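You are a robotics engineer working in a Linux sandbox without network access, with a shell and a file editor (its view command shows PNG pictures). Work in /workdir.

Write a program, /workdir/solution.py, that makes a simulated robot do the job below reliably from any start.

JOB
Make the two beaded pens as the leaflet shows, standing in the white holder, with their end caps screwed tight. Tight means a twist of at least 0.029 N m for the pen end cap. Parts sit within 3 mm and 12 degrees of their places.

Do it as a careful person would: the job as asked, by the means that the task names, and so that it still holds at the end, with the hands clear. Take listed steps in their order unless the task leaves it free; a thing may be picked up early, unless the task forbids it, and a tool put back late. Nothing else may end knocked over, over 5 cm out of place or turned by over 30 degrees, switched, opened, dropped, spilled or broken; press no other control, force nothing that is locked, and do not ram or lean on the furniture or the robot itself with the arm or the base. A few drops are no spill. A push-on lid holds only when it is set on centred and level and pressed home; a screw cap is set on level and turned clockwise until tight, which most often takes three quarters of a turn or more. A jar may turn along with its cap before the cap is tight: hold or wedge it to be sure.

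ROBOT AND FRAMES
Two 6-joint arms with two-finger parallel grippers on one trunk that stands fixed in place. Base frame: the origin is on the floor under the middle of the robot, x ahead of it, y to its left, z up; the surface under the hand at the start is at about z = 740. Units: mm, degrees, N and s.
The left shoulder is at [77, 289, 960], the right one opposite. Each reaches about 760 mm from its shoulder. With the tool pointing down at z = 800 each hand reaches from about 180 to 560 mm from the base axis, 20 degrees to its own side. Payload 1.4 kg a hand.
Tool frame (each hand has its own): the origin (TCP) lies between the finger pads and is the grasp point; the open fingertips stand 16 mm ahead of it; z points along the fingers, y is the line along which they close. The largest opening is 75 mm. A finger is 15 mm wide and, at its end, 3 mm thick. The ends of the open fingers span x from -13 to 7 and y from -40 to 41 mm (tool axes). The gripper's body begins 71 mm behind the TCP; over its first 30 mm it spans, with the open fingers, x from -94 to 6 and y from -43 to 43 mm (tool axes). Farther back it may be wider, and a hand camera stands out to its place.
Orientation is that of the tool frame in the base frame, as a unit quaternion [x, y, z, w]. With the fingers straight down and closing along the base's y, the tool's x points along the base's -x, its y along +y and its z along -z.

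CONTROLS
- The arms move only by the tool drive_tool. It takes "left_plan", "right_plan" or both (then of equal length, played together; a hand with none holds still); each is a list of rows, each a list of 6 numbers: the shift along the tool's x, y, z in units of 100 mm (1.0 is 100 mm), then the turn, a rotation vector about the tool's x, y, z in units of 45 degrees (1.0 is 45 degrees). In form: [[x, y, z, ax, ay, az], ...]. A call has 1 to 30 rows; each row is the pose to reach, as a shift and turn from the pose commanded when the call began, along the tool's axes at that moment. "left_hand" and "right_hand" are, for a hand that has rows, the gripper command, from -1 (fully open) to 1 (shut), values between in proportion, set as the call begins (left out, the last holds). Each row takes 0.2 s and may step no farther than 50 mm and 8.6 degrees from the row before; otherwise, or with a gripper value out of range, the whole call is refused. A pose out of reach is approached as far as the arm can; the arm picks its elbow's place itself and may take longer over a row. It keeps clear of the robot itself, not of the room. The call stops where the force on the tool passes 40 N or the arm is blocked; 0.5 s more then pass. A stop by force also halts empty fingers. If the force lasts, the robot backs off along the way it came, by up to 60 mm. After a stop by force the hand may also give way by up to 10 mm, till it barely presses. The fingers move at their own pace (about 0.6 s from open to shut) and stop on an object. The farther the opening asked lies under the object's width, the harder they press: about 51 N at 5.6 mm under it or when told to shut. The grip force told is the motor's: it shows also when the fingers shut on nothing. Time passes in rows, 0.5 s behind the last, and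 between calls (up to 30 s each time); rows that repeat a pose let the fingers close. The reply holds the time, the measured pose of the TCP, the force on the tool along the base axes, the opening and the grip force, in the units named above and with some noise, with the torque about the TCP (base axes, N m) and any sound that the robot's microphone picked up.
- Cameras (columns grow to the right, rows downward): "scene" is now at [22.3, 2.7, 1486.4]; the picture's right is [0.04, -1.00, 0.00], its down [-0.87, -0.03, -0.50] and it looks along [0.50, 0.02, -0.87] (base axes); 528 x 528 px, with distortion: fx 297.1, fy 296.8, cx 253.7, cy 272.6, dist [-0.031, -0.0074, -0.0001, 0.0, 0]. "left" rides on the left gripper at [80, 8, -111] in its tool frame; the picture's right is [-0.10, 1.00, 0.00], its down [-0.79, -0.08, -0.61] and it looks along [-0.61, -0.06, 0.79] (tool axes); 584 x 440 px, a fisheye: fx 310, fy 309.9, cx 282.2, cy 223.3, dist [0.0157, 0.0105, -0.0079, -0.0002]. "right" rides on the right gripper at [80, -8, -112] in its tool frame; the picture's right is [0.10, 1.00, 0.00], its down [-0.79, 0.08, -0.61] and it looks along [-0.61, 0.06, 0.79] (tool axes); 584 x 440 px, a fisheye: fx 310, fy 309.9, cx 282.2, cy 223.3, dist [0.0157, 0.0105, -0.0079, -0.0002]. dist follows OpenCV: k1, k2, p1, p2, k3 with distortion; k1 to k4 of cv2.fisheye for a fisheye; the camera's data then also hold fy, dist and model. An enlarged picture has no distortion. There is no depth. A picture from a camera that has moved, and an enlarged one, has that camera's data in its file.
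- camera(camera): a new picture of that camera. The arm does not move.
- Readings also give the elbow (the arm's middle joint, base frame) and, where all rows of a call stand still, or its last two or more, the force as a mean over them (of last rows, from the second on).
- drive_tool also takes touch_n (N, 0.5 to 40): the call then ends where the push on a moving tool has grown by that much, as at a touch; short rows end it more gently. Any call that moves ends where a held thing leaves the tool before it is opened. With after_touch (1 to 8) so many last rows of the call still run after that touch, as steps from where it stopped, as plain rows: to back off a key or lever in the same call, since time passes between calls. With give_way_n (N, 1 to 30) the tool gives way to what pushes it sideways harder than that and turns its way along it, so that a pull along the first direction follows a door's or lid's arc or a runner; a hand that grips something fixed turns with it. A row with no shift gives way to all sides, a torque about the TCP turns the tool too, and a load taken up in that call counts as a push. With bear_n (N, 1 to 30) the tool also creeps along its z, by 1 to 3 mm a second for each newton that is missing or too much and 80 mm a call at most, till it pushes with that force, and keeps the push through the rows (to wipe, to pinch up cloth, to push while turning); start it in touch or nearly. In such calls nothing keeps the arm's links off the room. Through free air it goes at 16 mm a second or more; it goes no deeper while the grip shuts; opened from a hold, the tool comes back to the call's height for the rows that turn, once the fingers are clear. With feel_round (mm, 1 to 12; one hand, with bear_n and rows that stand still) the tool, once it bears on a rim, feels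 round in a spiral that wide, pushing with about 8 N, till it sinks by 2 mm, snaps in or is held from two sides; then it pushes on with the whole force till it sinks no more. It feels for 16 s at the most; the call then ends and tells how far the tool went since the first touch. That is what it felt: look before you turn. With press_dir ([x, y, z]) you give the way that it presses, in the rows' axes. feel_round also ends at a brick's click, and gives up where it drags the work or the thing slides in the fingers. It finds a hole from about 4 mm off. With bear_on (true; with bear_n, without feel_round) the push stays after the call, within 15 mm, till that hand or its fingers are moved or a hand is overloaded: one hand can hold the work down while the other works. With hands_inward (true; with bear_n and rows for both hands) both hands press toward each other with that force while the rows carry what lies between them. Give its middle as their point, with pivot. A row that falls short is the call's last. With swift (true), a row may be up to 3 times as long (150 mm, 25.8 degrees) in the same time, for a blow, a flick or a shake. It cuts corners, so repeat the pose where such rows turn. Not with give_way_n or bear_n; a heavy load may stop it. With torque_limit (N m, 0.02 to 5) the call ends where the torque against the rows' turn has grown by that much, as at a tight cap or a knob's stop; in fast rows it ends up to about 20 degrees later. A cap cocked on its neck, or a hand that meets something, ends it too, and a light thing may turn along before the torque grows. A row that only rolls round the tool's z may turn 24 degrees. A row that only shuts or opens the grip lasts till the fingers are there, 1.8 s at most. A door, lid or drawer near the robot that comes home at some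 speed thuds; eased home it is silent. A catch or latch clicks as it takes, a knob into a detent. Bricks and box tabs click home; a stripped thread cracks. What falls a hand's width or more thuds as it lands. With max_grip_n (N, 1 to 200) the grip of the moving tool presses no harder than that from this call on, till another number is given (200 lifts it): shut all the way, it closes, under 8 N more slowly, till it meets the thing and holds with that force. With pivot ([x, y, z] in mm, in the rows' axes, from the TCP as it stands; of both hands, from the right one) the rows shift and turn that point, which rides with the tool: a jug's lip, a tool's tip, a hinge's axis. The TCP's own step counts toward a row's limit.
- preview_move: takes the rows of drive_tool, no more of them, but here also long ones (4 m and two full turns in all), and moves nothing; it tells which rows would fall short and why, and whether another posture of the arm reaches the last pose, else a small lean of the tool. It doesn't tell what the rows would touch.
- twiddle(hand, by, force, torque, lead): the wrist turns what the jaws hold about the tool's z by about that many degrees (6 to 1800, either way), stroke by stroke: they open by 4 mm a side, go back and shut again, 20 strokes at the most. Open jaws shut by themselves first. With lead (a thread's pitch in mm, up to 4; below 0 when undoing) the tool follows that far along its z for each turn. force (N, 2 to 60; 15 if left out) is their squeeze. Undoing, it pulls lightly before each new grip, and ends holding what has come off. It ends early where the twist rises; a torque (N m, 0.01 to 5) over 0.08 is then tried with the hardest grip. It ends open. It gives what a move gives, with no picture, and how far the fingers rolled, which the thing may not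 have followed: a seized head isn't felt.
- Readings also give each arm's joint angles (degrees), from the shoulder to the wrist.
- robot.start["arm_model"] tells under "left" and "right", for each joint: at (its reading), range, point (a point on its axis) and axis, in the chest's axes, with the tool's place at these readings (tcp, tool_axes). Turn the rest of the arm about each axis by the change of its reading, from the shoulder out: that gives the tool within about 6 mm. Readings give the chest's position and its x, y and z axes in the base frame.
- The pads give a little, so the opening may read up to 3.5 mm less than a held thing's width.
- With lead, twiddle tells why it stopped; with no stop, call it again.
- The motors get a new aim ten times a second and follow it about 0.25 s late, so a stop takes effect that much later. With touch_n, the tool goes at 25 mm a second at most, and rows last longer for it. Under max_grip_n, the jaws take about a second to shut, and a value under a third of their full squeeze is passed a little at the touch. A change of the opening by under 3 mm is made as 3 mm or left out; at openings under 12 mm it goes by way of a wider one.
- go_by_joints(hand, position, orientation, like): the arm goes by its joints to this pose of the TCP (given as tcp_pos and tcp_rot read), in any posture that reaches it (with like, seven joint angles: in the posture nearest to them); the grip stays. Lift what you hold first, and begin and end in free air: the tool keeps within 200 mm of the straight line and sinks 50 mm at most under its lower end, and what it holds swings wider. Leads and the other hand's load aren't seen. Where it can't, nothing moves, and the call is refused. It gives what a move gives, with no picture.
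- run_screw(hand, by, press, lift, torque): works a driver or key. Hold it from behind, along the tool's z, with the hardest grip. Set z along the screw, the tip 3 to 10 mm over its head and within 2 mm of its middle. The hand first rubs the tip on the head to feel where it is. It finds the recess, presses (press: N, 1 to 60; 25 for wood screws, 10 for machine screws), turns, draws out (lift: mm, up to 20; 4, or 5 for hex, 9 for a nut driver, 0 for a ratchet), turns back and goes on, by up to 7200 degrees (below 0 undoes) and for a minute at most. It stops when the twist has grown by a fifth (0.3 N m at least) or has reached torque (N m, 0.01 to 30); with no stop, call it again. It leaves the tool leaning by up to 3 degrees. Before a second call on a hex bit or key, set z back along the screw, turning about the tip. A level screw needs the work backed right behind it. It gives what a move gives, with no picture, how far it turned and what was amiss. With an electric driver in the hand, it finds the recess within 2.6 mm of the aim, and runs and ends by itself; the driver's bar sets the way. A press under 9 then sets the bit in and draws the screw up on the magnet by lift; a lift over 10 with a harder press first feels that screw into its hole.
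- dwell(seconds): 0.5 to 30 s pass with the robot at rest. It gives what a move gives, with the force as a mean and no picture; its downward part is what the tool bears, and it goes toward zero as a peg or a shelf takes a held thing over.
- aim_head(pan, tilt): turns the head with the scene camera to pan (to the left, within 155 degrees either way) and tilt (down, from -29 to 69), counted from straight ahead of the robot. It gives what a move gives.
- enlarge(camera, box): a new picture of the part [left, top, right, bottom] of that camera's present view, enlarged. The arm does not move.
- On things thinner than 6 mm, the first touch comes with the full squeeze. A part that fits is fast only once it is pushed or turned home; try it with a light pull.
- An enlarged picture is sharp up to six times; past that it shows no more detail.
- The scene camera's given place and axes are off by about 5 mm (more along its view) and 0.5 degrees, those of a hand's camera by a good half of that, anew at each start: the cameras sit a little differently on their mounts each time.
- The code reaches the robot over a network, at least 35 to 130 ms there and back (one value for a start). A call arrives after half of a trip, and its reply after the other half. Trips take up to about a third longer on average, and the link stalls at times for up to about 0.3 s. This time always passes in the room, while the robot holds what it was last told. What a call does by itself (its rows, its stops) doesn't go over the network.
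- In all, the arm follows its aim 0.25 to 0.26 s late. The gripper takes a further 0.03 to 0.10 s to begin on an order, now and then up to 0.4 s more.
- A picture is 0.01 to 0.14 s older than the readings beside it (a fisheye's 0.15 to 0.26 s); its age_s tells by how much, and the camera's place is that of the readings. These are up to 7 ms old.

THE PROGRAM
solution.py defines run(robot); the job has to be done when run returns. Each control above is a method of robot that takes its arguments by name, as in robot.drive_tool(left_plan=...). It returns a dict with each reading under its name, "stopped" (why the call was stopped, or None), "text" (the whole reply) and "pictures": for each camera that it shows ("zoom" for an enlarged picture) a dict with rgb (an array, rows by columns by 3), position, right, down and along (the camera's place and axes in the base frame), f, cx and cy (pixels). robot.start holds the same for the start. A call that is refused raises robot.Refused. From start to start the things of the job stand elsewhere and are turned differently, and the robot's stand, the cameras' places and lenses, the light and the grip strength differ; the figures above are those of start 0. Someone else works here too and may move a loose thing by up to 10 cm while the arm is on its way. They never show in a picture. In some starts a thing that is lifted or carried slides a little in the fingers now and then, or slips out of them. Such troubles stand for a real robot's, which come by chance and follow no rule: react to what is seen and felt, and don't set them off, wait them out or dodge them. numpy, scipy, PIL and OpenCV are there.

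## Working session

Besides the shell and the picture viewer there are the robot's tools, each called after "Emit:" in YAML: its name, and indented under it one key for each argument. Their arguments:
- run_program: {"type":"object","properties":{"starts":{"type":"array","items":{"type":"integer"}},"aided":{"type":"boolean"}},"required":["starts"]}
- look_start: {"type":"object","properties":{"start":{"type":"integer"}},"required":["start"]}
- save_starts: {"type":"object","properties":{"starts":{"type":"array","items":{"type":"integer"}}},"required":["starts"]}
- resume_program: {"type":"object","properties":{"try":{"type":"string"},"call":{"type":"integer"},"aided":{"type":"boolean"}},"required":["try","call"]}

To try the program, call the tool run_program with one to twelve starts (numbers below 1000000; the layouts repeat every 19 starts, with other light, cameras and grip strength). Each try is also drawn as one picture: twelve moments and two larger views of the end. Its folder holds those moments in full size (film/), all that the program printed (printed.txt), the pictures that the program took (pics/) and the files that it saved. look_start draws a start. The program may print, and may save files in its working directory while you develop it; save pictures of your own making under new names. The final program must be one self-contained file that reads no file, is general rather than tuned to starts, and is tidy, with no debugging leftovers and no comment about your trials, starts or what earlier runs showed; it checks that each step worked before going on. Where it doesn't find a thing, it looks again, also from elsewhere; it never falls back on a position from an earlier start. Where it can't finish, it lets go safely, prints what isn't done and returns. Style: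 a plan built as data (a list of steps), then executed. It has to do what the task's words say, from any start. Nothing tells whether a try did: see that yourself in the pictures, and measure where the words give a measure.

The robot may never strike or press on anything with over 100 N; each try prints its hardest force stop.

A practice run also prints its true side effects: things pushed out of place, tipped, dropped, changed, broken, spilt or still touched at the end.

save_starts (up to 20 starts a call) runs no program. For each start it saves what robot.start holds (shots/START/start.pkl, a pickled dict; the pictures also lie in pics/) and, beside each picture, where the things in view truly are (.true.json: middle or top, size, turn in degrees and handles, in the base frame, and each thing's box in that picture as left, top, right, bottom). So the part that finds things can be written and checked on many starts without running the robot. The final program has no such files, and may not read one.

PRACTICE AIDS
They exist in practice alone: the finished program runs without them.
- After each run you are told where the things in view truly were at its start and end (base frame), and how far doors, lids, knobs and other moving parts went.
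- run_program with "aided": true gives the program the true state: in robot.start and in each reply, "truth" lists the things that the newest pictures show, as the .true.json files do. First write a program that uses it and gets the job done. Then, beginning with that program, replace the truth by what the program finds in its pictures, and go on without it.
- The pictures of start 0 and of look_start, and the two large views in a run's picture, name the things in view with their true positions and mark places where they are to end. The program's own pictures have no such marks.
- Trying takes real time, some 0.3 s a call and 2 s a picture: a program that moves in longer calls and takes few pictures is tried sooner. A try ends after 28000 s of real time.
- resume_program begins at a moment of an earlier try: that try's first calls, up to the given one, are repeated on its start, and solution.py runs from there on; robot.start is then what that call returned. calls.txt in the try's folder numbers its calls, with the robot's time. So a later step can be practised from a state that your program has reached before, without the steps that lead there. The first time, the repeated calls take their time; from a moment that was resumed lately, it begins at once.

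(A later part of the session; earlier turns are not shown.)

```bash
cd /workdir; cat src/p8_skills.py
```

```text
# ---------------------------------------------------------------- skills

class Finder(Rig):
    """Looking for things."""

    def __init__(self, robot):
        super().__init__(robot)
        for name in FURNITURE:
            self.world.put(name, None, frame(), ON_TABLE, SHAPES[name])
        for name in SEATS:
            self.world.seat(name)

    def along(self, name, *heights):
        return [self.world.point(name, height * UP) for height in heights]

    def park(self, hand):
        if np.linalg.norm(self.world.point(hand) - parked(hand)[:3, 3]) > 30:
            self.travel(hand, parked(hand))

    def look(self, camera, names, points=None, margin=10.0, least=FOUND):
        """Take a picture and fit these things in it. Tells for each whether it was found."""
        view = self.picture(camera, points, margin)
        return [self.world.fit(view, name, least) for name in names]

    def see(self, camera, names, points=None, margin=10.0):
        """Look, where the last of the things has to be found; if it isn't, look again more widely."""
        if not self.look(camera, names, points, margin)[-1]:
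            self.world.doubt(names[-1])
            if not self.look(camera, names, points, margin + 10)[-1]:
                raise Trouble("the %s is not where it was" % names[-1])

    def find(self, name, view, known):
        """Search a view of the table for a piece of furniture and check it in a closer one."""
        world, before = self.world, self.world.pose(name)
        poses = sweep(view, world.pose("scene camera"), marks(world, name), near=before[:3, 3] if known else None)
        for pose in [before] * known + poses:
            if (known or name == "holder") and pose[:3, 0] @ before[:3, 0] < 0:
                pose = pose @ frame(rot=turn(z=180))
            world.put(name, None, pose, (12, 12, 0.02, 0.02, 0.02, 4))
            if self.look("scene", [name], [world.point(name, 20 * UP)], 120, least=0.5)[0]:
                world.loosen(name, (4, 4, 0, 0, 0, 1))
                return True
        world.put(name, None, before, ON_TABLE)
        return False

    def find_furniture(self):
        world, missing, known = self.world, FURNITURE, "backdrop" in self.world.things
        for hand in SHOULDERS:
            self.park(hand)
        for pan, tilt in ((0, 58), (25, 50), (-25, 50)):
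            self.robot.aim_head(pan=pan, tilt=tilt)
            self.picture("scene")
            view = self.picture("scene", [(*corner, TABLE) for corner in itertools.product(*WORK_AREA)], 0)
            missing = [name for name in missing if not self.find(name, view, known)]
            if not missing:
                break
        if not known:
            if missing:
                raise Trouble("the %s is not to be found" % missing[0])
            pose, solids = backdrop(world)
            world.put("backdrop", None, pose, np.zeros(6), solids)

    def survey(self, hand, *names):
        """Look at furniture from near by, which also shows how the arm's readings are off."""
        world = self.world
        self.park(OTHER[hand])
        for name in names:
            self.travel(hand, vantage(world, hand, [world.point(name, 20 * UP)], 250, 60, subject=list(world.things)))
            self.see(hand, [hand, name])

    def inspect(self, name):
        """Tells whether a pen or a part is where it is believed to be, looking from up to two sides."""
        world, parent = self.world, self.world.things[name].parent
        hand, points = nearer_hand(world.point(name)), [solid.middle for solid in world.bodies([name], None)]
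        self.park(OTHER[hand])
        for aside in (-30, 30):
            self.travel(hand, vantage(world, hand, points, 200, 25 if points[0][2] > TABLE + 60 else 45,
                                      [bearing(hand, points[0]) + aside], subject=[name, parent]))
            self.look(hand, [hand] + [other for other in world.lineage(name) if other in FURNITURE])
            if self.look(hand, [parent] * (parent in PENS_AT_REST) + [name], points, 50, least=0.58)[-1]:
                return True
        return False

    def examine(self, name, place):
        """Look at a place from several sides. Tells whether the loose thing is there, and learns how it lies."""
        world, hand = self.world, nearer_hand(place[:3, 3])
        guesses, evidence = first_guesses(name, place, 30), 0
        self.park(OTHER[hand])
        for count, (aside, slope) in enumerate(((0, 65), (-55, 40), (55, 40), (0, 35))):
            middle = guesses[0][1][:3, 3]
            self.travel(hand, vantage(world, hand, [middle], 170 if name in PARTS else 230, slope,
                                      [bearing(hand, middle) + aside]))
            self.look(hand, [hand, min(FURNITURE, key=lambda other: np.linalg.norm(world.point(other) - middle))])
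            view = self.picture(hand, [middle], 28 if name in PARTS else 110)
            guesses = refined(world, view, name, guesses)[:14]
            score, pose, _ = guesses[0]
            if score < 0.04 + 0.13 * count:
                return False
            if name.endswith("round"):
                evidence += bore_evidence(world, view, pose[:3, 3])
                pose = frame(pose[:3, 3], aligning(UP, bore_axis(evidence)))
        world.put(name, None, pose @ frame(-bulk(name)), (2, 2, 2, *[0.5 if name.endswith("round") else 2.5] * 3))
        return True

    def retrieve(self, name):
        """Search for a pen or a part that has fallen or been moved: from the head, then from a hand."""
        world = self.world
        last = np.r_[world.point(name, bulk(name))[:2], TABLE + 15]
        hand = nearer_hand(last)
        for camera, value in (("scene", 130), (hand, 0), ("scene", 400), (hand, -50), (hand, 50)):
            self.park(OTHER[hand])
            if camera == "scene":
                self.park(hand)
                view = self.picture(camera, [last], value)
            else:
                self.travel(hand, vantage(world, hand, [last], 260, 65, [bearing(hand, last) + value]))
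                view = self.picture(hand)
            places = [(*refined(world, view, name, first_guesses(name, place, 90))[0][:2], place)
                      for place in itertools.islice(loose_places(world, view, name), 10)]
            for score, pose, place in sorted(places, key=lambda found: -found[0])[:2]:
                if score > 0.05 and self.examine(name, frame(pose[:3, 3], place[:3, :3])):
                    return
        raise Trouble("the %s is not to be found" % name)


class Maker(Finder):
    """The steps of the job."""

    def __init__(self, robot):
        super().__init__(robot)
        self.holes = {}    # for each pen, the mouth of its hole in the holder's axes
        self.put = None    # the orientation in which the thing in hand is to be brought
        self.taken = None  # the pose in which the hand took it

    def hole(self, name):
        """The mouth of the hole for this pen, in the holder's axes: the pink pen stands to the left."""
        if not self.holes:
            holes = [np.array([x, 0, HOLDER_TOP]) for x in HOLES]
            self.holes = dict(zip(PENS_AT_REST, sorted(holes, key=lambda hole: -self.world.point("holder", hole)[1])))
        return self.holes[name]

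    def land(self, name, base):
        """Enter a pen as standing in the holder, or a part as resting on what its pen bears so far."""
        world = self.world
        if base == "holder":
            return world.put(name, base, frame((*self.hole(name)[:2], HOLE_FLOOR)), IN_HOLE)
        height = CAP_SEAT if name in CAPS else BARREL_TOP + sum(PARTS[n].height for n in world.borne(base))
        spin = heading((inverse(world.pose(base)) @ world.pose(name))[:2, 0])
        world.put(name, base, frame(height * UP, turn(z=spin)), (0.4, 0.4, 0.4, 2, 2, 15))

    def close_in(self, hand, name, spot, rot, margin):
        """Bring the open fingers round a spot, given in a thing's axes, checking by eye."""
        world = self.world
        self.move(hand, backed(tool_at(world.point(name, spot), rot), 3), step=12)
        for within in np.outer(np.linspace(1, 2, 6), (1.8, 1.2, 2.0)):
            self.creep(hand, world.point(hand, GRASP), world.point(name, spot), rot, 0.7 * within, tries=3)
            self.see(hand, [name], [world.point(name, spot)], margin)
            if (np.abs((world.point(name, spot) - world.point(hand, GRASP)) @ rot) < within).all():
                return
        raise Trouble("the fingers don't come round the " + name)

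    def seize(self, hand, name, width, force):
        """Shut the fingers on something of about this width."""
        if not max(EMPTY, width - 3) < self.grip(hand, 0, force) < width + 1.5:
            self.grip(hand, width + 12)
            raise Trouble("the fingers missed the " + name)

    def set_down(self, hand, name, tool):
        """Lower a held thing to a tool pose, or to its height where that can't be reached, and let go."""
        world = self.world
        with contextlib.suppress(Trouble):
            self.move(hand, shifted(world.pose(hand), 25 * UP), step=5)
            self.travel(hand, shifted(tool, 30 * UP))
        if world.opening[hand] > EMPTY:
            down = shifted(self.aim[hand], (tool[2, 3] - 3 - world.point(hand)[2]) * UP)
            self.play(hand, through([self.aim[hand], down], 4, 5) + [down], touch_n=6)
            self.grip(hand, world.opening[hand] + 12)
        world.lose(name, world.point(name, bulk(name)))
        self.move(hand, backed(world.pose(hand), 45), step=12)

    def upright(self, hand, name, foot):
        """The tool pose at which the held thing stands upright on a point."""
        held = inverse(self.world.pose(hand)) @ self.world.pose(name)
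        rot = aligning(self.put @ held[:3, 2], UP) @ self.put
        return frame(foot - rot @ held[:3, 3], rot)

    def lean(self, name):
        return np.degrees(np.arccos(min(1, self.world.pose(name)[2, 2])))

    # ------------------------------------------------------------ pens

    def take_pen(self, name):
        world = self.world
        if world.lost(name):
            self.retrieve(name)
        hand, hold, grasp, self.put = pen_grasp(world, name, world.point("holder", self.hole(name)))
        self.park(OTHER[hand])
        self.grip(hand, 22)
        self.travel(hand, backed(world.pose(name) @ grasp, 44))
        self.see(hand, [hand, world.things[name].parent or name])
        self.see(hand, [name], self.along(name, 20, 140), 30)
        self.close_in(hand, name, carry(grasp, GRASP), (world.pose(name) @ grasp)[:3, :3], 55)
        self.seize(hand, name, ROD_WIDTH, 200)
        self.taken = world.pose(hand)
        world.pinch(name, hand, hold)
        self.move(hand, shifted(world.pose(hand), 35 * UP), step=12)
        self.see(hand, [name], self.along(name, 40, 140))

    def pass_on(self, name, hold, width):
        """The other hand takes over a held pen at this height on it."""
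        world, giver = self.world, self.world.things[name].parent
        hand = OTHER[giver]
        tool = relay_grasp(world, hand, name, hold)
        self.grip(hand, width + 18)
        self.travel(hand, backed(tool, 45))
        self.see(hand, [hand, name])
        self.close_in(hand, name, hold * UP, tool[:3, :3], 55)
        self.seize(hand, name, width, 200)
        world.pinch(name, hand, hold)
        self.grip(giver, world.opening[giver] + 18)
        self.move(giver, backed(world.pose(giver), 45))

    def hang(self, name):
        """Turn a held pen upright in free air. If it has swung or slid in the fingers, pass it over and back."""
        world = self.world
        for _ in range(5):
            hand = world.things[name].parent
            self.park(OTHER[hand])
            self.travel(hand, at_meeting(hand, 70))
            if grip_on(world, name)[0] < BARREL_TOP:
                self.pass_on(name, 120, ROD_WIDTH)
                continue
            world.shake(name, 1.5, 3)
            if not self.look("scene", [name], self.along(name, 0, 120), 30, least=0.6)[0]:
                trace_swing(world, self.picture("scene", [MEETING], 150), name)
                self.see("scene", [name], self.along(name, 0, ROD_TOP), 30)
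            hold, tilt = grip_on(world, name)
            if hold < ROD_TOP - 10 and 55 < tilt < 96:
                return hand
            self.move(hand, at_meeting(hand, np.clip(tilt, 35, 80)))
            self.pass_on(name, np.clip(hold - 85, 22, 40), BARREL_WIDTH)
        raise Trouble("the %s does not stay put in the fingers" % name)

    def stand_pen(self, name):
        world = self.world
        if world.things[name].parent == "holder":
            return
        if world.things[name].parent not in SHOULDERS:
            self.take_pen(name)
        hand = self.hang(name)
        watcher, yaw = OTHER[hand], heading(self.put[:, 2])

        def span(*heights):
            return [world.point("holder", self.hole(name)) + z * UP for z in heights]

        self.travel(hand, self.upright(hand, name, span(20)[0]))
        self.travel(watcher, vantage(world, watcher, span(0, 40, 80), 260, 25, (yaw - 80, yaw + 80), subject=["holder"]))
        world.shake(name, 1.5, 2)
        self.see(watcher, ["holder"])
        self.look(hand, [name])
        for height in (10, 5, 5, 5, 5, 5, 5, 5):
            self.see(watcher, ["holder", name], span(-10, 130))
            self.look(hand, [name], self.along(name, 40, 140))
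            tip = world.point(name) - span(0)[0]
            if self.lean(name) > 2.5 or tip[2] > 13:
                self.move(hand, self.upright(hand, name, span(height)[0]), step=4)
            elif np.linalg.norm(tip[:2]) > 1.6:
                self.creep(hand, world.point(name), span(height)[0], np.eye(3), (1, 1, 3), tries=3)
            else:
                break
        if not self.creep(hand, world.point(name), span(-23)[0], np.eye(3), (2.5, 2.5, 3.5), step=9, tries=7):
            raise Trouble("the %s does not go into its hole" % name)
        self.grip(hand, 30)
        self.land(name, "holder")
        self.move(hand, backed(world.pose(hand), 45))
        self.see(watcher, ["holder", name], span(-10, 130))

    # ------------------------------------------------------------ beads and caps

    def pick(self, hand, name, grasp, width):
        """Shut the fingers on a part, with the tool at this pose in the part's axes."""
        world = self.world
        self.park(OTHER[hand])
        self.grip(hand, width + 12)
        self.travel(hand, shifted(backed(world.pose(name) @ grasp, 35), 10 * UP))
        self.see(hand, [hand, world.things[name].parent or name])
        self.close_in(hand, name, carry(grasp, GRASP), (world.pose(name) @ grasp)[:3, :3], 30)
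        self.seize(hand, name, width, 15)
        self.look(hand, [name], self.along(name, PARTS[name].hold), 20)
        self.taken = world.pose(hand)

    def reposition(self, name, top):
        """Move a loose part that lies awkwardly to a free place, and see how it lies there."""
        world = self.world
        hand, tool, width = rescue_grasp(world, name)
        place = free_place(world, hand, name, tool, top)
        self.pick(hand, name, inverse(world.pose(name)) @ tool, width)
        world.put(name, hand, inverse(world.pose(hand)) @ world.pose(name), NUDGE)
        self.set_down(hand, name, place)
        if not self.examine(name, frame(world.point(name, bulk(name)) * [1, 1, 0] + (TABLE + 7) * UP)):
            self.retrieve(name)

    def take_part(self, name, pen_name):
        world, part = self.world, PARTS[name]
        top, loose = world.point(pen_name, ROD_TOP * UP), world.lost(name)
        if loose:
            self.retrieve(name)
            if not takeable(world, name, top):
                self.reposition(name, top)
        hand, grasp, self.put = part_grasp(world, name, top)
        self.pick(hand, name, grasp, part.across(grasp))
        world.pinch(name, hand, part.hold, part.faces)
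        if loose and part.faces:
            world.loosen(name, (0.7, 0.7, 0.7, 4, 4, 4))
        self.move(hand, shifted(world.pose(hand), 25 * UP), step=5)
        self.look(hand, [name], self.along(name, part.hold), 20)

    def foot(self, name, pen_name):
        """Where a part's foot is from the rod's top."""
        return self.world.point(name) - self.world.point(pen_name, ROD_TOP * UP)

    def lift(self, pen_name):
        """How far a pen is raised from the floor of its hole."""
        return self.world.point(pen_name)[2] - self.world.point("holder", HOLE_FLOOR * UP)[2]

    def entered(self, name, pen_name):
        """Tells whether the rod's top is inside a part. A cap then clings to the thread and lifts the pen along."""
        foot = self.foot(name, pen_name)
        if name in CAPS:
            return (foot[2] < -3.3 or self.lift(pen_name) > 5) and np.linalg.norm(foot[:2]) < 4.5
        return foot[2] < -2 and np.linalg.norm(foot[:2]) < 2.5

    def watch(self, name, pen_name, low=-20, high=20):
        """Look with both hands' cameras at a held part and at the rod or, where that is hidden, its top bead."""
        world, hand = self.world, self.world.things[name].parent
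        span, marks = self.along(pen_name, ROD_TOP + low, ROD_TOP + high), [pen_name] + world.borne(pen_name)[-1:]
        for margin in (10, 25, 45):
            views = [self.picture(camera, span, margin) for camera in (OTHER[hand], hand)]
            if name in CAPS:
                world.fit(views[0], marks[-1])
            seen = np.array([(any(world.fit(view, mark) for mark in marks), world.fit(view, name)) for view in views])
            if not seen[0, 1]:
                world.fit(views[0], hand)
            if seen[0, 0] and seen[:, 1].any():
                return
            world.doubt(pen_name)
            world.doubt(name)
        raise Trouble("the %s is not to be seen at the rod" % name)

    def bring(self, name, pen_name):
        """Bring a part over the rod's top, with the other hand's camera watching from the side."""
        world = self.world
        if world.things[name].parent not in SHOULDERS:
            self.take_part(name, pen_name)
        hand, yaw = world.things[name].parent, heading(self.put[:, 2])
        span = self.along(pen_name, *ROD_TOP + np.array([-40, -20, 0, 10]))
        self.travel(hand, self.upright(hand, name, span[2] + 16 * UP))
        self.travel(OTHER[hand], vantage(world, OTHER[hand], span, 225, 10, (yaw - 128, yaw + 128),
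                                         (self.upright(hand, name, span[2]), world.opening[hand]),
                                         [pen_name, *world.borne(pen_name)]))
        world.loosen(pen_name, (0, 0, 0, 0.5, 0.5, 0))
        world.shake(name, 1.2, 1.5)
        self.watch(name, pen_name, -110, 30)
        return hand

    def guide(self, hand, name, pen_name, foot, within, **options):
        """Creep till a part's foot is at this place from the rod's top."""
        goal = self.world.point(pen_name, ROD_TOP * UP) + foot
        self.creep(hand, self.world.point(name), goal, np.eye(3), within, **options)

    def enter(self, hand, name, pen_name):
        """Lower a part round the rod's top; where it catches on it, lift it and try a little aside."""
        world = self.world

        def seen_on(low=-20, high=20):
            if name in CAPS:
                world.loosen(pen_name, (0, 0, 4.5, 0, 0, 0))
            self.watch(name, pen_name, low, high)
            return self.entered(name, pen_name)

        for aside in [(0, 0)] * 2 + [0.8 * turn(z=yaw)[:2, 0] for yaw in range(0, 720, 144)]:
            for _ in range(3):
                if self.lean(name) > 4:
                    self.move(hand, self.upright(hand, name, world.point(pen_name, ROD_TOP * UP) + 8 * UP), step=3)
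                self.guide(hand, name, pen_name, np.r_[aside, 4.5], (0.7, 0.7, 2.5))
                if seen_on():
                    return
                if (np.abs(self.foot(name, pen_name) - np.r_[aside, 4]) < (0.9, 0.9, 4)).all():
                    break
            above = self.aim[hand][:3, 3]
            for _ in range(2):
                self.guide(hand, name, pen_name, np.r_[aside, -5.5], (1.3, 1.3, 2), tries=2, step=10)
                world.loosen(pen_name, SWAY)
                if seen_on(-35, 15):
                    return
                if self.foot(name, pen_name)[2] > -1:
                    break
            self.nudge(hand, above + 2 * UP - self.aim[hand][:3, 3])
            world.loosen(pen_name, SWAY)
            world.shake(name, 1, 3)
            if seen_on():
                return
        raise Trouble("the %s does not go over the rod" % name)

    def release(self, name, pen_name):
        """Let go of a part on the rod; a pen that it has lifted sinks back."""
        hand = self.world.things[name].parent
        self.grip(hand, self.world.opening[hand] + 19)
        self.land(name, pen_name)
        if self.lift(pen_name) > 2:
            self.land(pen_name, "holder")
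        self.world.loosen(pen_name, SWAY)

    def thread(self, name, pen_name):
        """Put a bead on the rod, or the cap on its thread."""
        if self.world.things[name].parent == pen_name:
            return
        hand = self.bring(name, pen_name)
        self.enter(hand, name, pen_name)
        depth, within = (6, 1.6) if name in CAPS else (14, 3)
        self.guide(hand, name, pen_name, -(depth + self.lift(pen_name)) * UP, (2, 2, within), tries=3)
        if name not in CAPS and self.foot(name, pen_name)[2] > -depth / 3:
            raise Trouble("the %s does not slide down the rod" % name)
        self.release(name, pen_name)
        self.move(hand, backed(self.world.pose(hand), 50))
        self.see(OTHER[hand], [pen_name, name], self.along(pen_name, 60, 160))

    def tighten(self, name, pen_name):
        """One hand holds the barrel; the other turns the cap stroke by stroke until it resists."""
        world, hold = self.world, CAP_HOLD - CAP_SEAT
        self.thread(name, pen_name)
        holder, rot, tilt, first, last = screwing_postures(world, pen_name, name)
        hand = OTHER[holder]

        def miss():
            return world.point(name, hold * UP) - world.point(hand, GRASP)

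        def swing(to, lead, **options):
            """Turn the hand about the cap, with its command shifted by lead. Tells if it got through."""
            start = to + wrap(heading(self.world.pose(hand)[:3, 2]) - to)
            poses = [shifted(world.reading_for(hand, tool_at(world.point(name, hold * UP), stance(yaw, tilt))), lead)
                     for yaw in np.linspace(start, to, int(abs(to - start) / 7) + 2)[1:]]
            return self.play(hand, through([self.aim[hand], *poses], 45, 8) + poses[-1:] * 2, **options)

        self.park(hand)
        self.grip(holder, 26)
        self.travel(holder, backed(tool_at(world.point(pen_name, BARREL_HOLD * UP), rot), 45))
        self.see(holder, [holder, "holder", pen_name])
        self.close_in(holder, pen_name, BARREL_HOLD * UP, rot, 65)
        self.seize(holder, pen_name, BARREL_WIDTH, 200)
        world.loosen(pen_name, (0, 0, 0, 1, 1, 0))
        self.grip(hand, STROKE_OPENING)
        self.travel(hand, backed(tool_at(world.point(name, (hold + 12) * UP), stance(first, tilt)), 22))
        self.see(hand, [hand, pen_name, name], self.along(pen_name, 60, 165))
        self.close_in(hand, name, hold * UP, stance(first, tilt), 25)
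        forth = back = self.aim[hand][:3, 3] - world.read_pose[hand][:3, 3]
        swing(last, forth)
        forth = forth + miss()
        turned, stops = 0, 0
        while stops < 3:
            if turned > 2600:
                raise Trouble("the %s does not come tight" % name)
            world.loosen(pen_name, (0, 0, 0, 0.5, 0.5, 0))
            swing(first, back)
            back = back + 0.7 * miss()
            self.see(hand, [name], self.along(name, -25, 12))
            self.creep(hand, world.point(hand, GRASP), world.point(name, hold * UP), stance(first, tilt), (2, 1.3, 2), tries=4)
            self.seize(hand, name, 12, 200)
            through_it = swing(last, forth - 2 * UP, torque_limit=0.08 if turned < 1700 else 0.05)
            stops = 0 if through_it else stops + 1
            turned += max(10, wrap(first - heading(world.pose(hand)[:3, 2])))
            self.grip(hand, STROKE_OPENING)
        self.move(hand, backed(shifted(world.pose(hand), 10 * UP), 22))
        self.grip(holder, 26)
        self.move(holder, backed(world.pose(holder), 45))
        world.loosen(pen_name, (0, 0, 0, 1, 1, 0))
        self.see(hand, [pen_name, name], self.along(pen_name, 100, 165))

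    # ------------------------------------------------------------ getting clear

    def disengage(self):
        """Ease off, let go of what stands, and draw both hands out of the work."""
        world = self.world
        for hand in SHOULDERS:
            self.play(hand, through([self.aim[hand], world.read_pose[hand]], 10, 5))
        for hand in sorted(SHOULDERS, key=lambda hand: -world.point(hand)[2]):
            if world.borne(hand):
                self.play(hand, through([self.aim[hand], shifted(self.aim[hand], 40 * UP)], 6, 5))
            elif Room(world, hand).clearance([world.pose(hand)], world.opening[hand]) < 15:
                self.grip(hand, max(world.opening[hand], 26))
                self.play(hand, through([self.aim[hand], backed(self.aim[hand], 45)], 12, 5))

    def suppose_fall(self, name, base):
        """A thing has left the fingers: it fell on its base or its old place if it was over one, else it is lost."""
        world, foot = self.world, self.world.point(name)
        for enter in (lambda: self.land(name, base), lambda: world.seat(name)):
            enter()
            if np.linalg.norm((world.point(name) - foot)[:2]) < 10:
                return world.doubt(name)
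        world.lose(name, foot)

    def recover(self, name=None, base="holder", *_):
        """After a trouble with a thing that is to go on a base: get clear, and see where everything is now."""
        world, movable = self.world, name in SEATS
        world.setbacks += [world.pose(hand) for hand in SHOULDERS]
        if movable and world.things[name].parent in SHOULDERS:
            if world.opening[world.things[name].parent] < EMPTY:
                self.suppose_fall(name, base)
            elif name in CAPS and self.entered(name, base):
                self.release(name, base)
        self.disengage()
        self.find_furniture()
        if movable and world.things[name].parent not in SHOULDERS:
            if not (world.things[name].parent and self.inspect(name)):
                world.lose(name, world.point(name))

    def withdraw(self):
        for hand in SHOULDERS:
            self.park(hand)

    def give_up(self):
        """Set down what a hand still holds, if possible where it was taken, and withdraw."""
        world = self.world
        self.disengage()
        for hand in SHOULDERS:
            for name in world.borne(hand):
                self.set_down(hand, name, self.taken)
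        self.withdraw()
```

```bash
cd /workdir; cat src/p1_geometry.py src/p2_models.py
```

```text
import contextlib
import copy
import functools
import itertools
from dataclasses import dataclass

import cv2
import numpy as np
from scipy.ndimage import gaussian_filter1d
from scipy.spatial import ConvexHull
from scipy.spatial.distance import cdist
from scipy.spatial.transform import Rotation

# ---------------------------------------------------------------- geometry (mm, degrees)

UP = np.array([0.0, 0.0, 1.0])


def turn(x=0.0, y=0.0, z=0.0):
    """The rotation matrix of a rotation vector."""
    return cv2.Rodrigues(np.radians(np.array([x, y, z], float)))[0]


def frame(pos=(0, 0, 0), rot=None):
    pose = np.eye(4)
    pose[:3, 3] = pos
    if rot is not None:
        pose[:3, :3] = rot
    return pose


def inverse(pose):
    return frame(-pose[:3, 3] @ pose[:3, :3], pose[:3, :3].T)


def twist(six):
    """A pose from a shift and a rotation vector."""
    return frame(six[:3], turn(*six[3:]))


def untwist(pose):
    return np.r_[pose[:3, 3], Rotation.from_matrix(pose[:3, :3]).as_rotvec(degrees=True)]


def swivel(point, rotation):
    """The motion that turns by a rotation vector about a point."""
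    rot = turn(*rotation)
    return frame(point - rot @ point, rot)


def carry(pose, points):
    return np.asarray(points, float) @ pose[:3, :3].T + pose[:3, 3]


def unit(v):
    return v / (np.linalg.norm(v, axis=-1, keepdims=True) + 1e-12)


def heading(v):
    return np.degrees(np.arctan2(v[1], v[0]))


def wrap(angle, period=360):
    return (angle + period / 2) % period - period / 2


def aligning(a, b):
    """The smallest rotation that takes direction a to direction b."""
    axis = np.cross(unit(a), unit(b))
    return turn(*unit(axis) * np.degrees(np.arctan2(np.linalg.norm(axis), unit(a) @ unit(b))))


def stance(yaw, tilt):
    """A tool orientation: fingers down, then leaning by tilt toward the heading yaw."""
    return turn(z=yaw) @ turn(y=-tilt) @ np.diag([-1.0, 1.0, -1.0])


class Solid:
    """A convex body, with the paint by which it shows in a picture."""

    def __init__(self, points, paint=None):
        points = np.asarray(points, float)
        hull = ConvexHull(points)
        self.points = points[hull.vertices]
        self.planes = np.unique(hull.equations.round(5), axis=0)
        self.middle = (points.min(0) + points.max(0)) / 2
        self.radius = np.linalg.norm(points - self.middle, axis=1).max()
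        self.paint = paint

    def placed(self, pose):
        """The same body in other axes."""
        other = copy.copy(self)
        other.points, other.middle = carry(pose, self.points), carry(pose, self.middle)
        other.planes = self.planes @ inverse(pose)
        return other

    def distance(self, points):
        """How far the points lie outside it, at least."""
        return (points @ self.planes[:, :3].T + self.planes[:, 3]).max(1)

    def rim(self, eye, step):
        """Points on the outline as seen from the eye, and the outward directions there."""
        ahead = -self.planes[np.argmax(self.planes @ np.r_[eye, 1]), :3]
        side = unit(np.cross(ahead, [0.31, 0.57, 0.76]))
        rays = self.points - eye
        flat = rays @ np.c_[side, np.cross(ahead, side)] / (rays @ ahead)[:, None]
        ring = self.points[cv2.convexHull(np.float32(flat * 1000), returnPoints=False)[:, 0]]
        edges = np.roll(ring, -1, axis=0) - ring
        normals = unit(np.cross(ring - eye, edges))
        normals *= np.sign(((ring - self.points.mean(0)) * normals).sum(1))[:, None]
        ends = np.cumsum(np.linalg.norm(edges, axis=1))
        along = np.arange(step / 2, ends[-1], step)
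        k = np.searchsorted(ends, along)
        return ring[k] + edges[k] - unit(edges[k]) * (ends[k] - along)[:, None], normals[k]

    def covers(self, eye, points, margin=0.0, behind=False):
        """Which points it hides from the eye; with behind, also those in front of it."""
        hit = np.zeros(len(points), bool)
        rays = points - eye
        near = np.linalg.norm(np.cross(unit(rays), self.middle - eye), axis=1) < self.radius + margin
        gap = self.planes @ np.r_[eye, 1] - margin
        rate = rays[near] @ self.planes[:, :3].T
        cut = -gap / np.where(rate == 0, 1e-12, rate)
        enter = np.where(rate < 0, cut, 0).max(1)
        leave = np.where(rate >= 0, cut, 9.0 if behind else 1.0).min(1)
        hit[near] = enter < np.minimum(leave, 9.0 if behind else 1.0)
        return hit


def block(xs, ys, zs, paint=None):
    return Solid(list(itertools.product(xs, ys, zs)), paint)


def lathe(profile, paint=None, sides=24, spin=0.0, at=(0, 0)):
    """A body of revolution about z from (radius, height) pairs."""
    angles = np.radians(spin + np.arange(sides) * 360 / sides)
    return Solid([(at[0] + r * np.cos(a), at[1] + r * np.sin(a), z)
                  for r, z in profile for a in angles], paint)


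# ---------------------------------------------------------------- what the things look like

TABLE = 740.0
PINS = [(x, y) for y in (-30, 30) for x in (-55, 0, 55)]
SEAT = 22.0         # a part's foot over the table, on its pin
HOLDER_TOP = 40.0
HOLES = (40.0, -40.0)
HOLE_FLOOR = 6.0
BARREL_TOP = 80.0   # along a pen, from its tip
ROD_TOP = 152.0
BARREL_WIDTH, ROD_WIDTH = 12.0, 2.1
CAP_SEAT = 147.0    # a cap's foot when it rests on the thread


def slab(x, y, height, paint):
    """A block of which only the top face is looked for."""
    return [block((-x, x), (-y, y), (height - 0.05, height), paint), block((-x, x), (-y, y), (0, height - 0.1))]


def round_bead(paint):
    return [lathe([(np.sqrt(7.5 ** 2 - z * z), 7 + z) for z in 7 * np.sin(np.linspace(-1.4, 1.4, 13))], paint)]


def faceted_bead(paint, sides):
    return [lathe([(4.5, 0), (8.2, 4.1), (8.2, 9.9), (4.5, 14)], paint, sides, spin=90 + 180 / sides)]


def five_armed_bead(paint, arm, spin, height):
    """A flat, bevelled bead on a tube; arm holds the corners of one arm, pointing up from the middle."""
    corners = np.array([(x * k, y, z * k) for x, z in arm
                        for y, k in ((-4.8, 0.72), (-1.9, 1), (1.9, 1), (4.8, 0.72))])
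    arms = [Solid(corners @ turn(y=spin + 72 * k).T + [0, 0, height], paint) for k in range(5)]
    return arms + [lathe([(3.45, 0), (3.45, 24)], "metal")]


STAR_ARM = [(0, -1), (3.6, 4.95), (0, 12.2), (-3.6, 4.95)]
PETAL = [(4.85 * np.cos(a), 7.15 + 4.85 * np.sin(a)) for a in np.arange(12) * np.pi / 6] + [(0, -1)]
CAP = [lathe([(5.6, 0), (6, 0.5), (6, 8), (5.2, 10.8), (3.2, 12.8), (0.5, 13.5)], "metal")]
CAPS = ("left cap", "right cap")


@dataclass
class Part:
    solids: list
    height: float
    width: float        # between the pads
    hold: float         # the height at which it is held
    faces: int = 0      # flat faces round it, which the pads have to meet; one of them looks along its y
    spin: float = 0.0   # its turn on the board

    def across(self, grasp):
        """Its width between the pads of a tool at this pose in its axes."""
        return 22.5 if self.faces == 2 and abs(grasp[0, 1]) > 0.7 else self.width


PARTS = {
    "white round": Part(round_bead("metal"), 14, 15, 7),
    "pink round": Part(round_bead("pink"), 14, 15, 7),
    "purple round": Part(round_bead("purple"), 14, 15, 7),
    "green round": Part(round_bead("green"), 14, 15, 7),
    "beige faceted": Part(faceted_bead("metal", 6), 14, 15.5, 7, 6),
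    "orange faceted": Part(faceted_bead("orange", 8), 14, 15.5, 7, 8, 22.5),
    "blue star": Part(five_armed_bead("blue", STAR_ARM, 0, 11.3), 24, 8, 11, 2),
    "yellow flower": Part(five_armed_bead("yellow", PETAL, -90, 12), 24, 8, 11, 2),
    **dict.fromkeys(CAPS, Part(CAP, 13.5, 12, 6.5)),
    "spare heart": Part([block((-11, 11), (-4, 4), (0, 24))], 24, 8, 12),
    "spare cube": Part([block((-6, 6), (-6, 6), (0, 12))], 12, 12, 6),
}
BOARDS = {  # what stands on each pin
    "left board": ["green round", "left cap", "yellow flower", "spare cube", "white round", "orange faceted"],
    "right board": ["blue star", "spare heart", "beige faceted", "pink round", "right cap", "purple round"],
}
FURNITURE = [*BOARDS, "rest", "holder"]
BOARD = slab(80, 55, 15, "wood") + [lathe([(r, low), (r, high)], at=pin, sides=8) for pin in PINS
                                    for r, low, high in ((5.2, 15, SEAT), (2.2, SEAT, SEAT + 8))]
REST = slab(75, 40, 6, "wood") + [block((x - 3, x + 3), (-36, 36), (6, 18)) for x in (-55, 0)]
PENS_AT_REST = {name: frame((-73, y, 24), turn(y=90)) for name, y in (("pink pen", -22), ("teal pen", 22))}
HOLDER = slab(75, 35, HOLDER_TOP, "white") + [lathe([(9, HOLDER_TOP + 0.1), (9, HOLDER_TOP + 0.15)], "dark",
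                                                    at=(x, 0)) for x in HOLES]


def pen(paint):
    return [lathe([(0.9, 0), (3.3, 4), (5.9, 12)], "metal"), lathe([(6, 12), (6, 76)], paint),
            lathe([(6, 76), (6, 79.4), (5.4, BARREL_TOP)], "metal"),
            lathe([(1.05, BARREL_TOP), (1.05, ROD_TOP - 7)], "metal", sides=12),
            lathe([(1.05, ROD_TOP - 7.5), (1.05, ROD_TOP - 1.1), (0.3, ROD_TOP)], "metal", sides=12)]


SHAPES = {**dict.fromkeys(BOARDS, BOARD), "rest": REST, "holder": HOLDER,
          **{name: pen(name.split()[0]) for name in PENS_AT_REST},
          **{name: part.solids for name, part in PARTS.items()}}
SEATS = {  # on what each pen and part is at first, and its pose there
    **{name: (board, frame((*pin, SEAT), turn(z=PARTS[name].spin)))
       for board, names in BOARDS.items() for name, pin in zip(names, PINS)},
    **{name: ("rest", pose) for name, pose in PENS_AT_REST.items()},
}

GRASP = np.array([1.5, 0.0, 11.0])  # where a thing sits between the pads, in the tool's axes
FINGER = [(16, -4.2, 5.8, 1.9), (15, -4.9, 6.6, 2.3), (4, -15.2, 7.2, 3.8), (-12.3, -25.3, 8, 5.9),
          (-40, -54, 8, 17.3), (-57, -92, 8, 25), (-71, -94, 8, 30)]  # z, x from, x to, thickness


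@functools.lru_cache(maxsize=64)
def fingers(opening, paint=None):
    """Both fingers and the gripper's body, in the tool's axes."""
    solids = [block((-94, 8), (-43, 43), (-101, -71))]
    for side in (-1, 1):
        rings = np.array([[(x, side * (opening / 2 + y), z) for x in (x0, x1) for y in (0, thick)]
                          for z, x0, x1, thick in FINGER])
        solids += [Solid(np.vstack(rings[:4]), paint), Solid(np.vstack([rings[3] + 0.5 * UP, rings[4]]), paint),
                   Solid(np.vstack([rings[4] + 0.5 * UP, *rings[5:]]))]
    return solids
```

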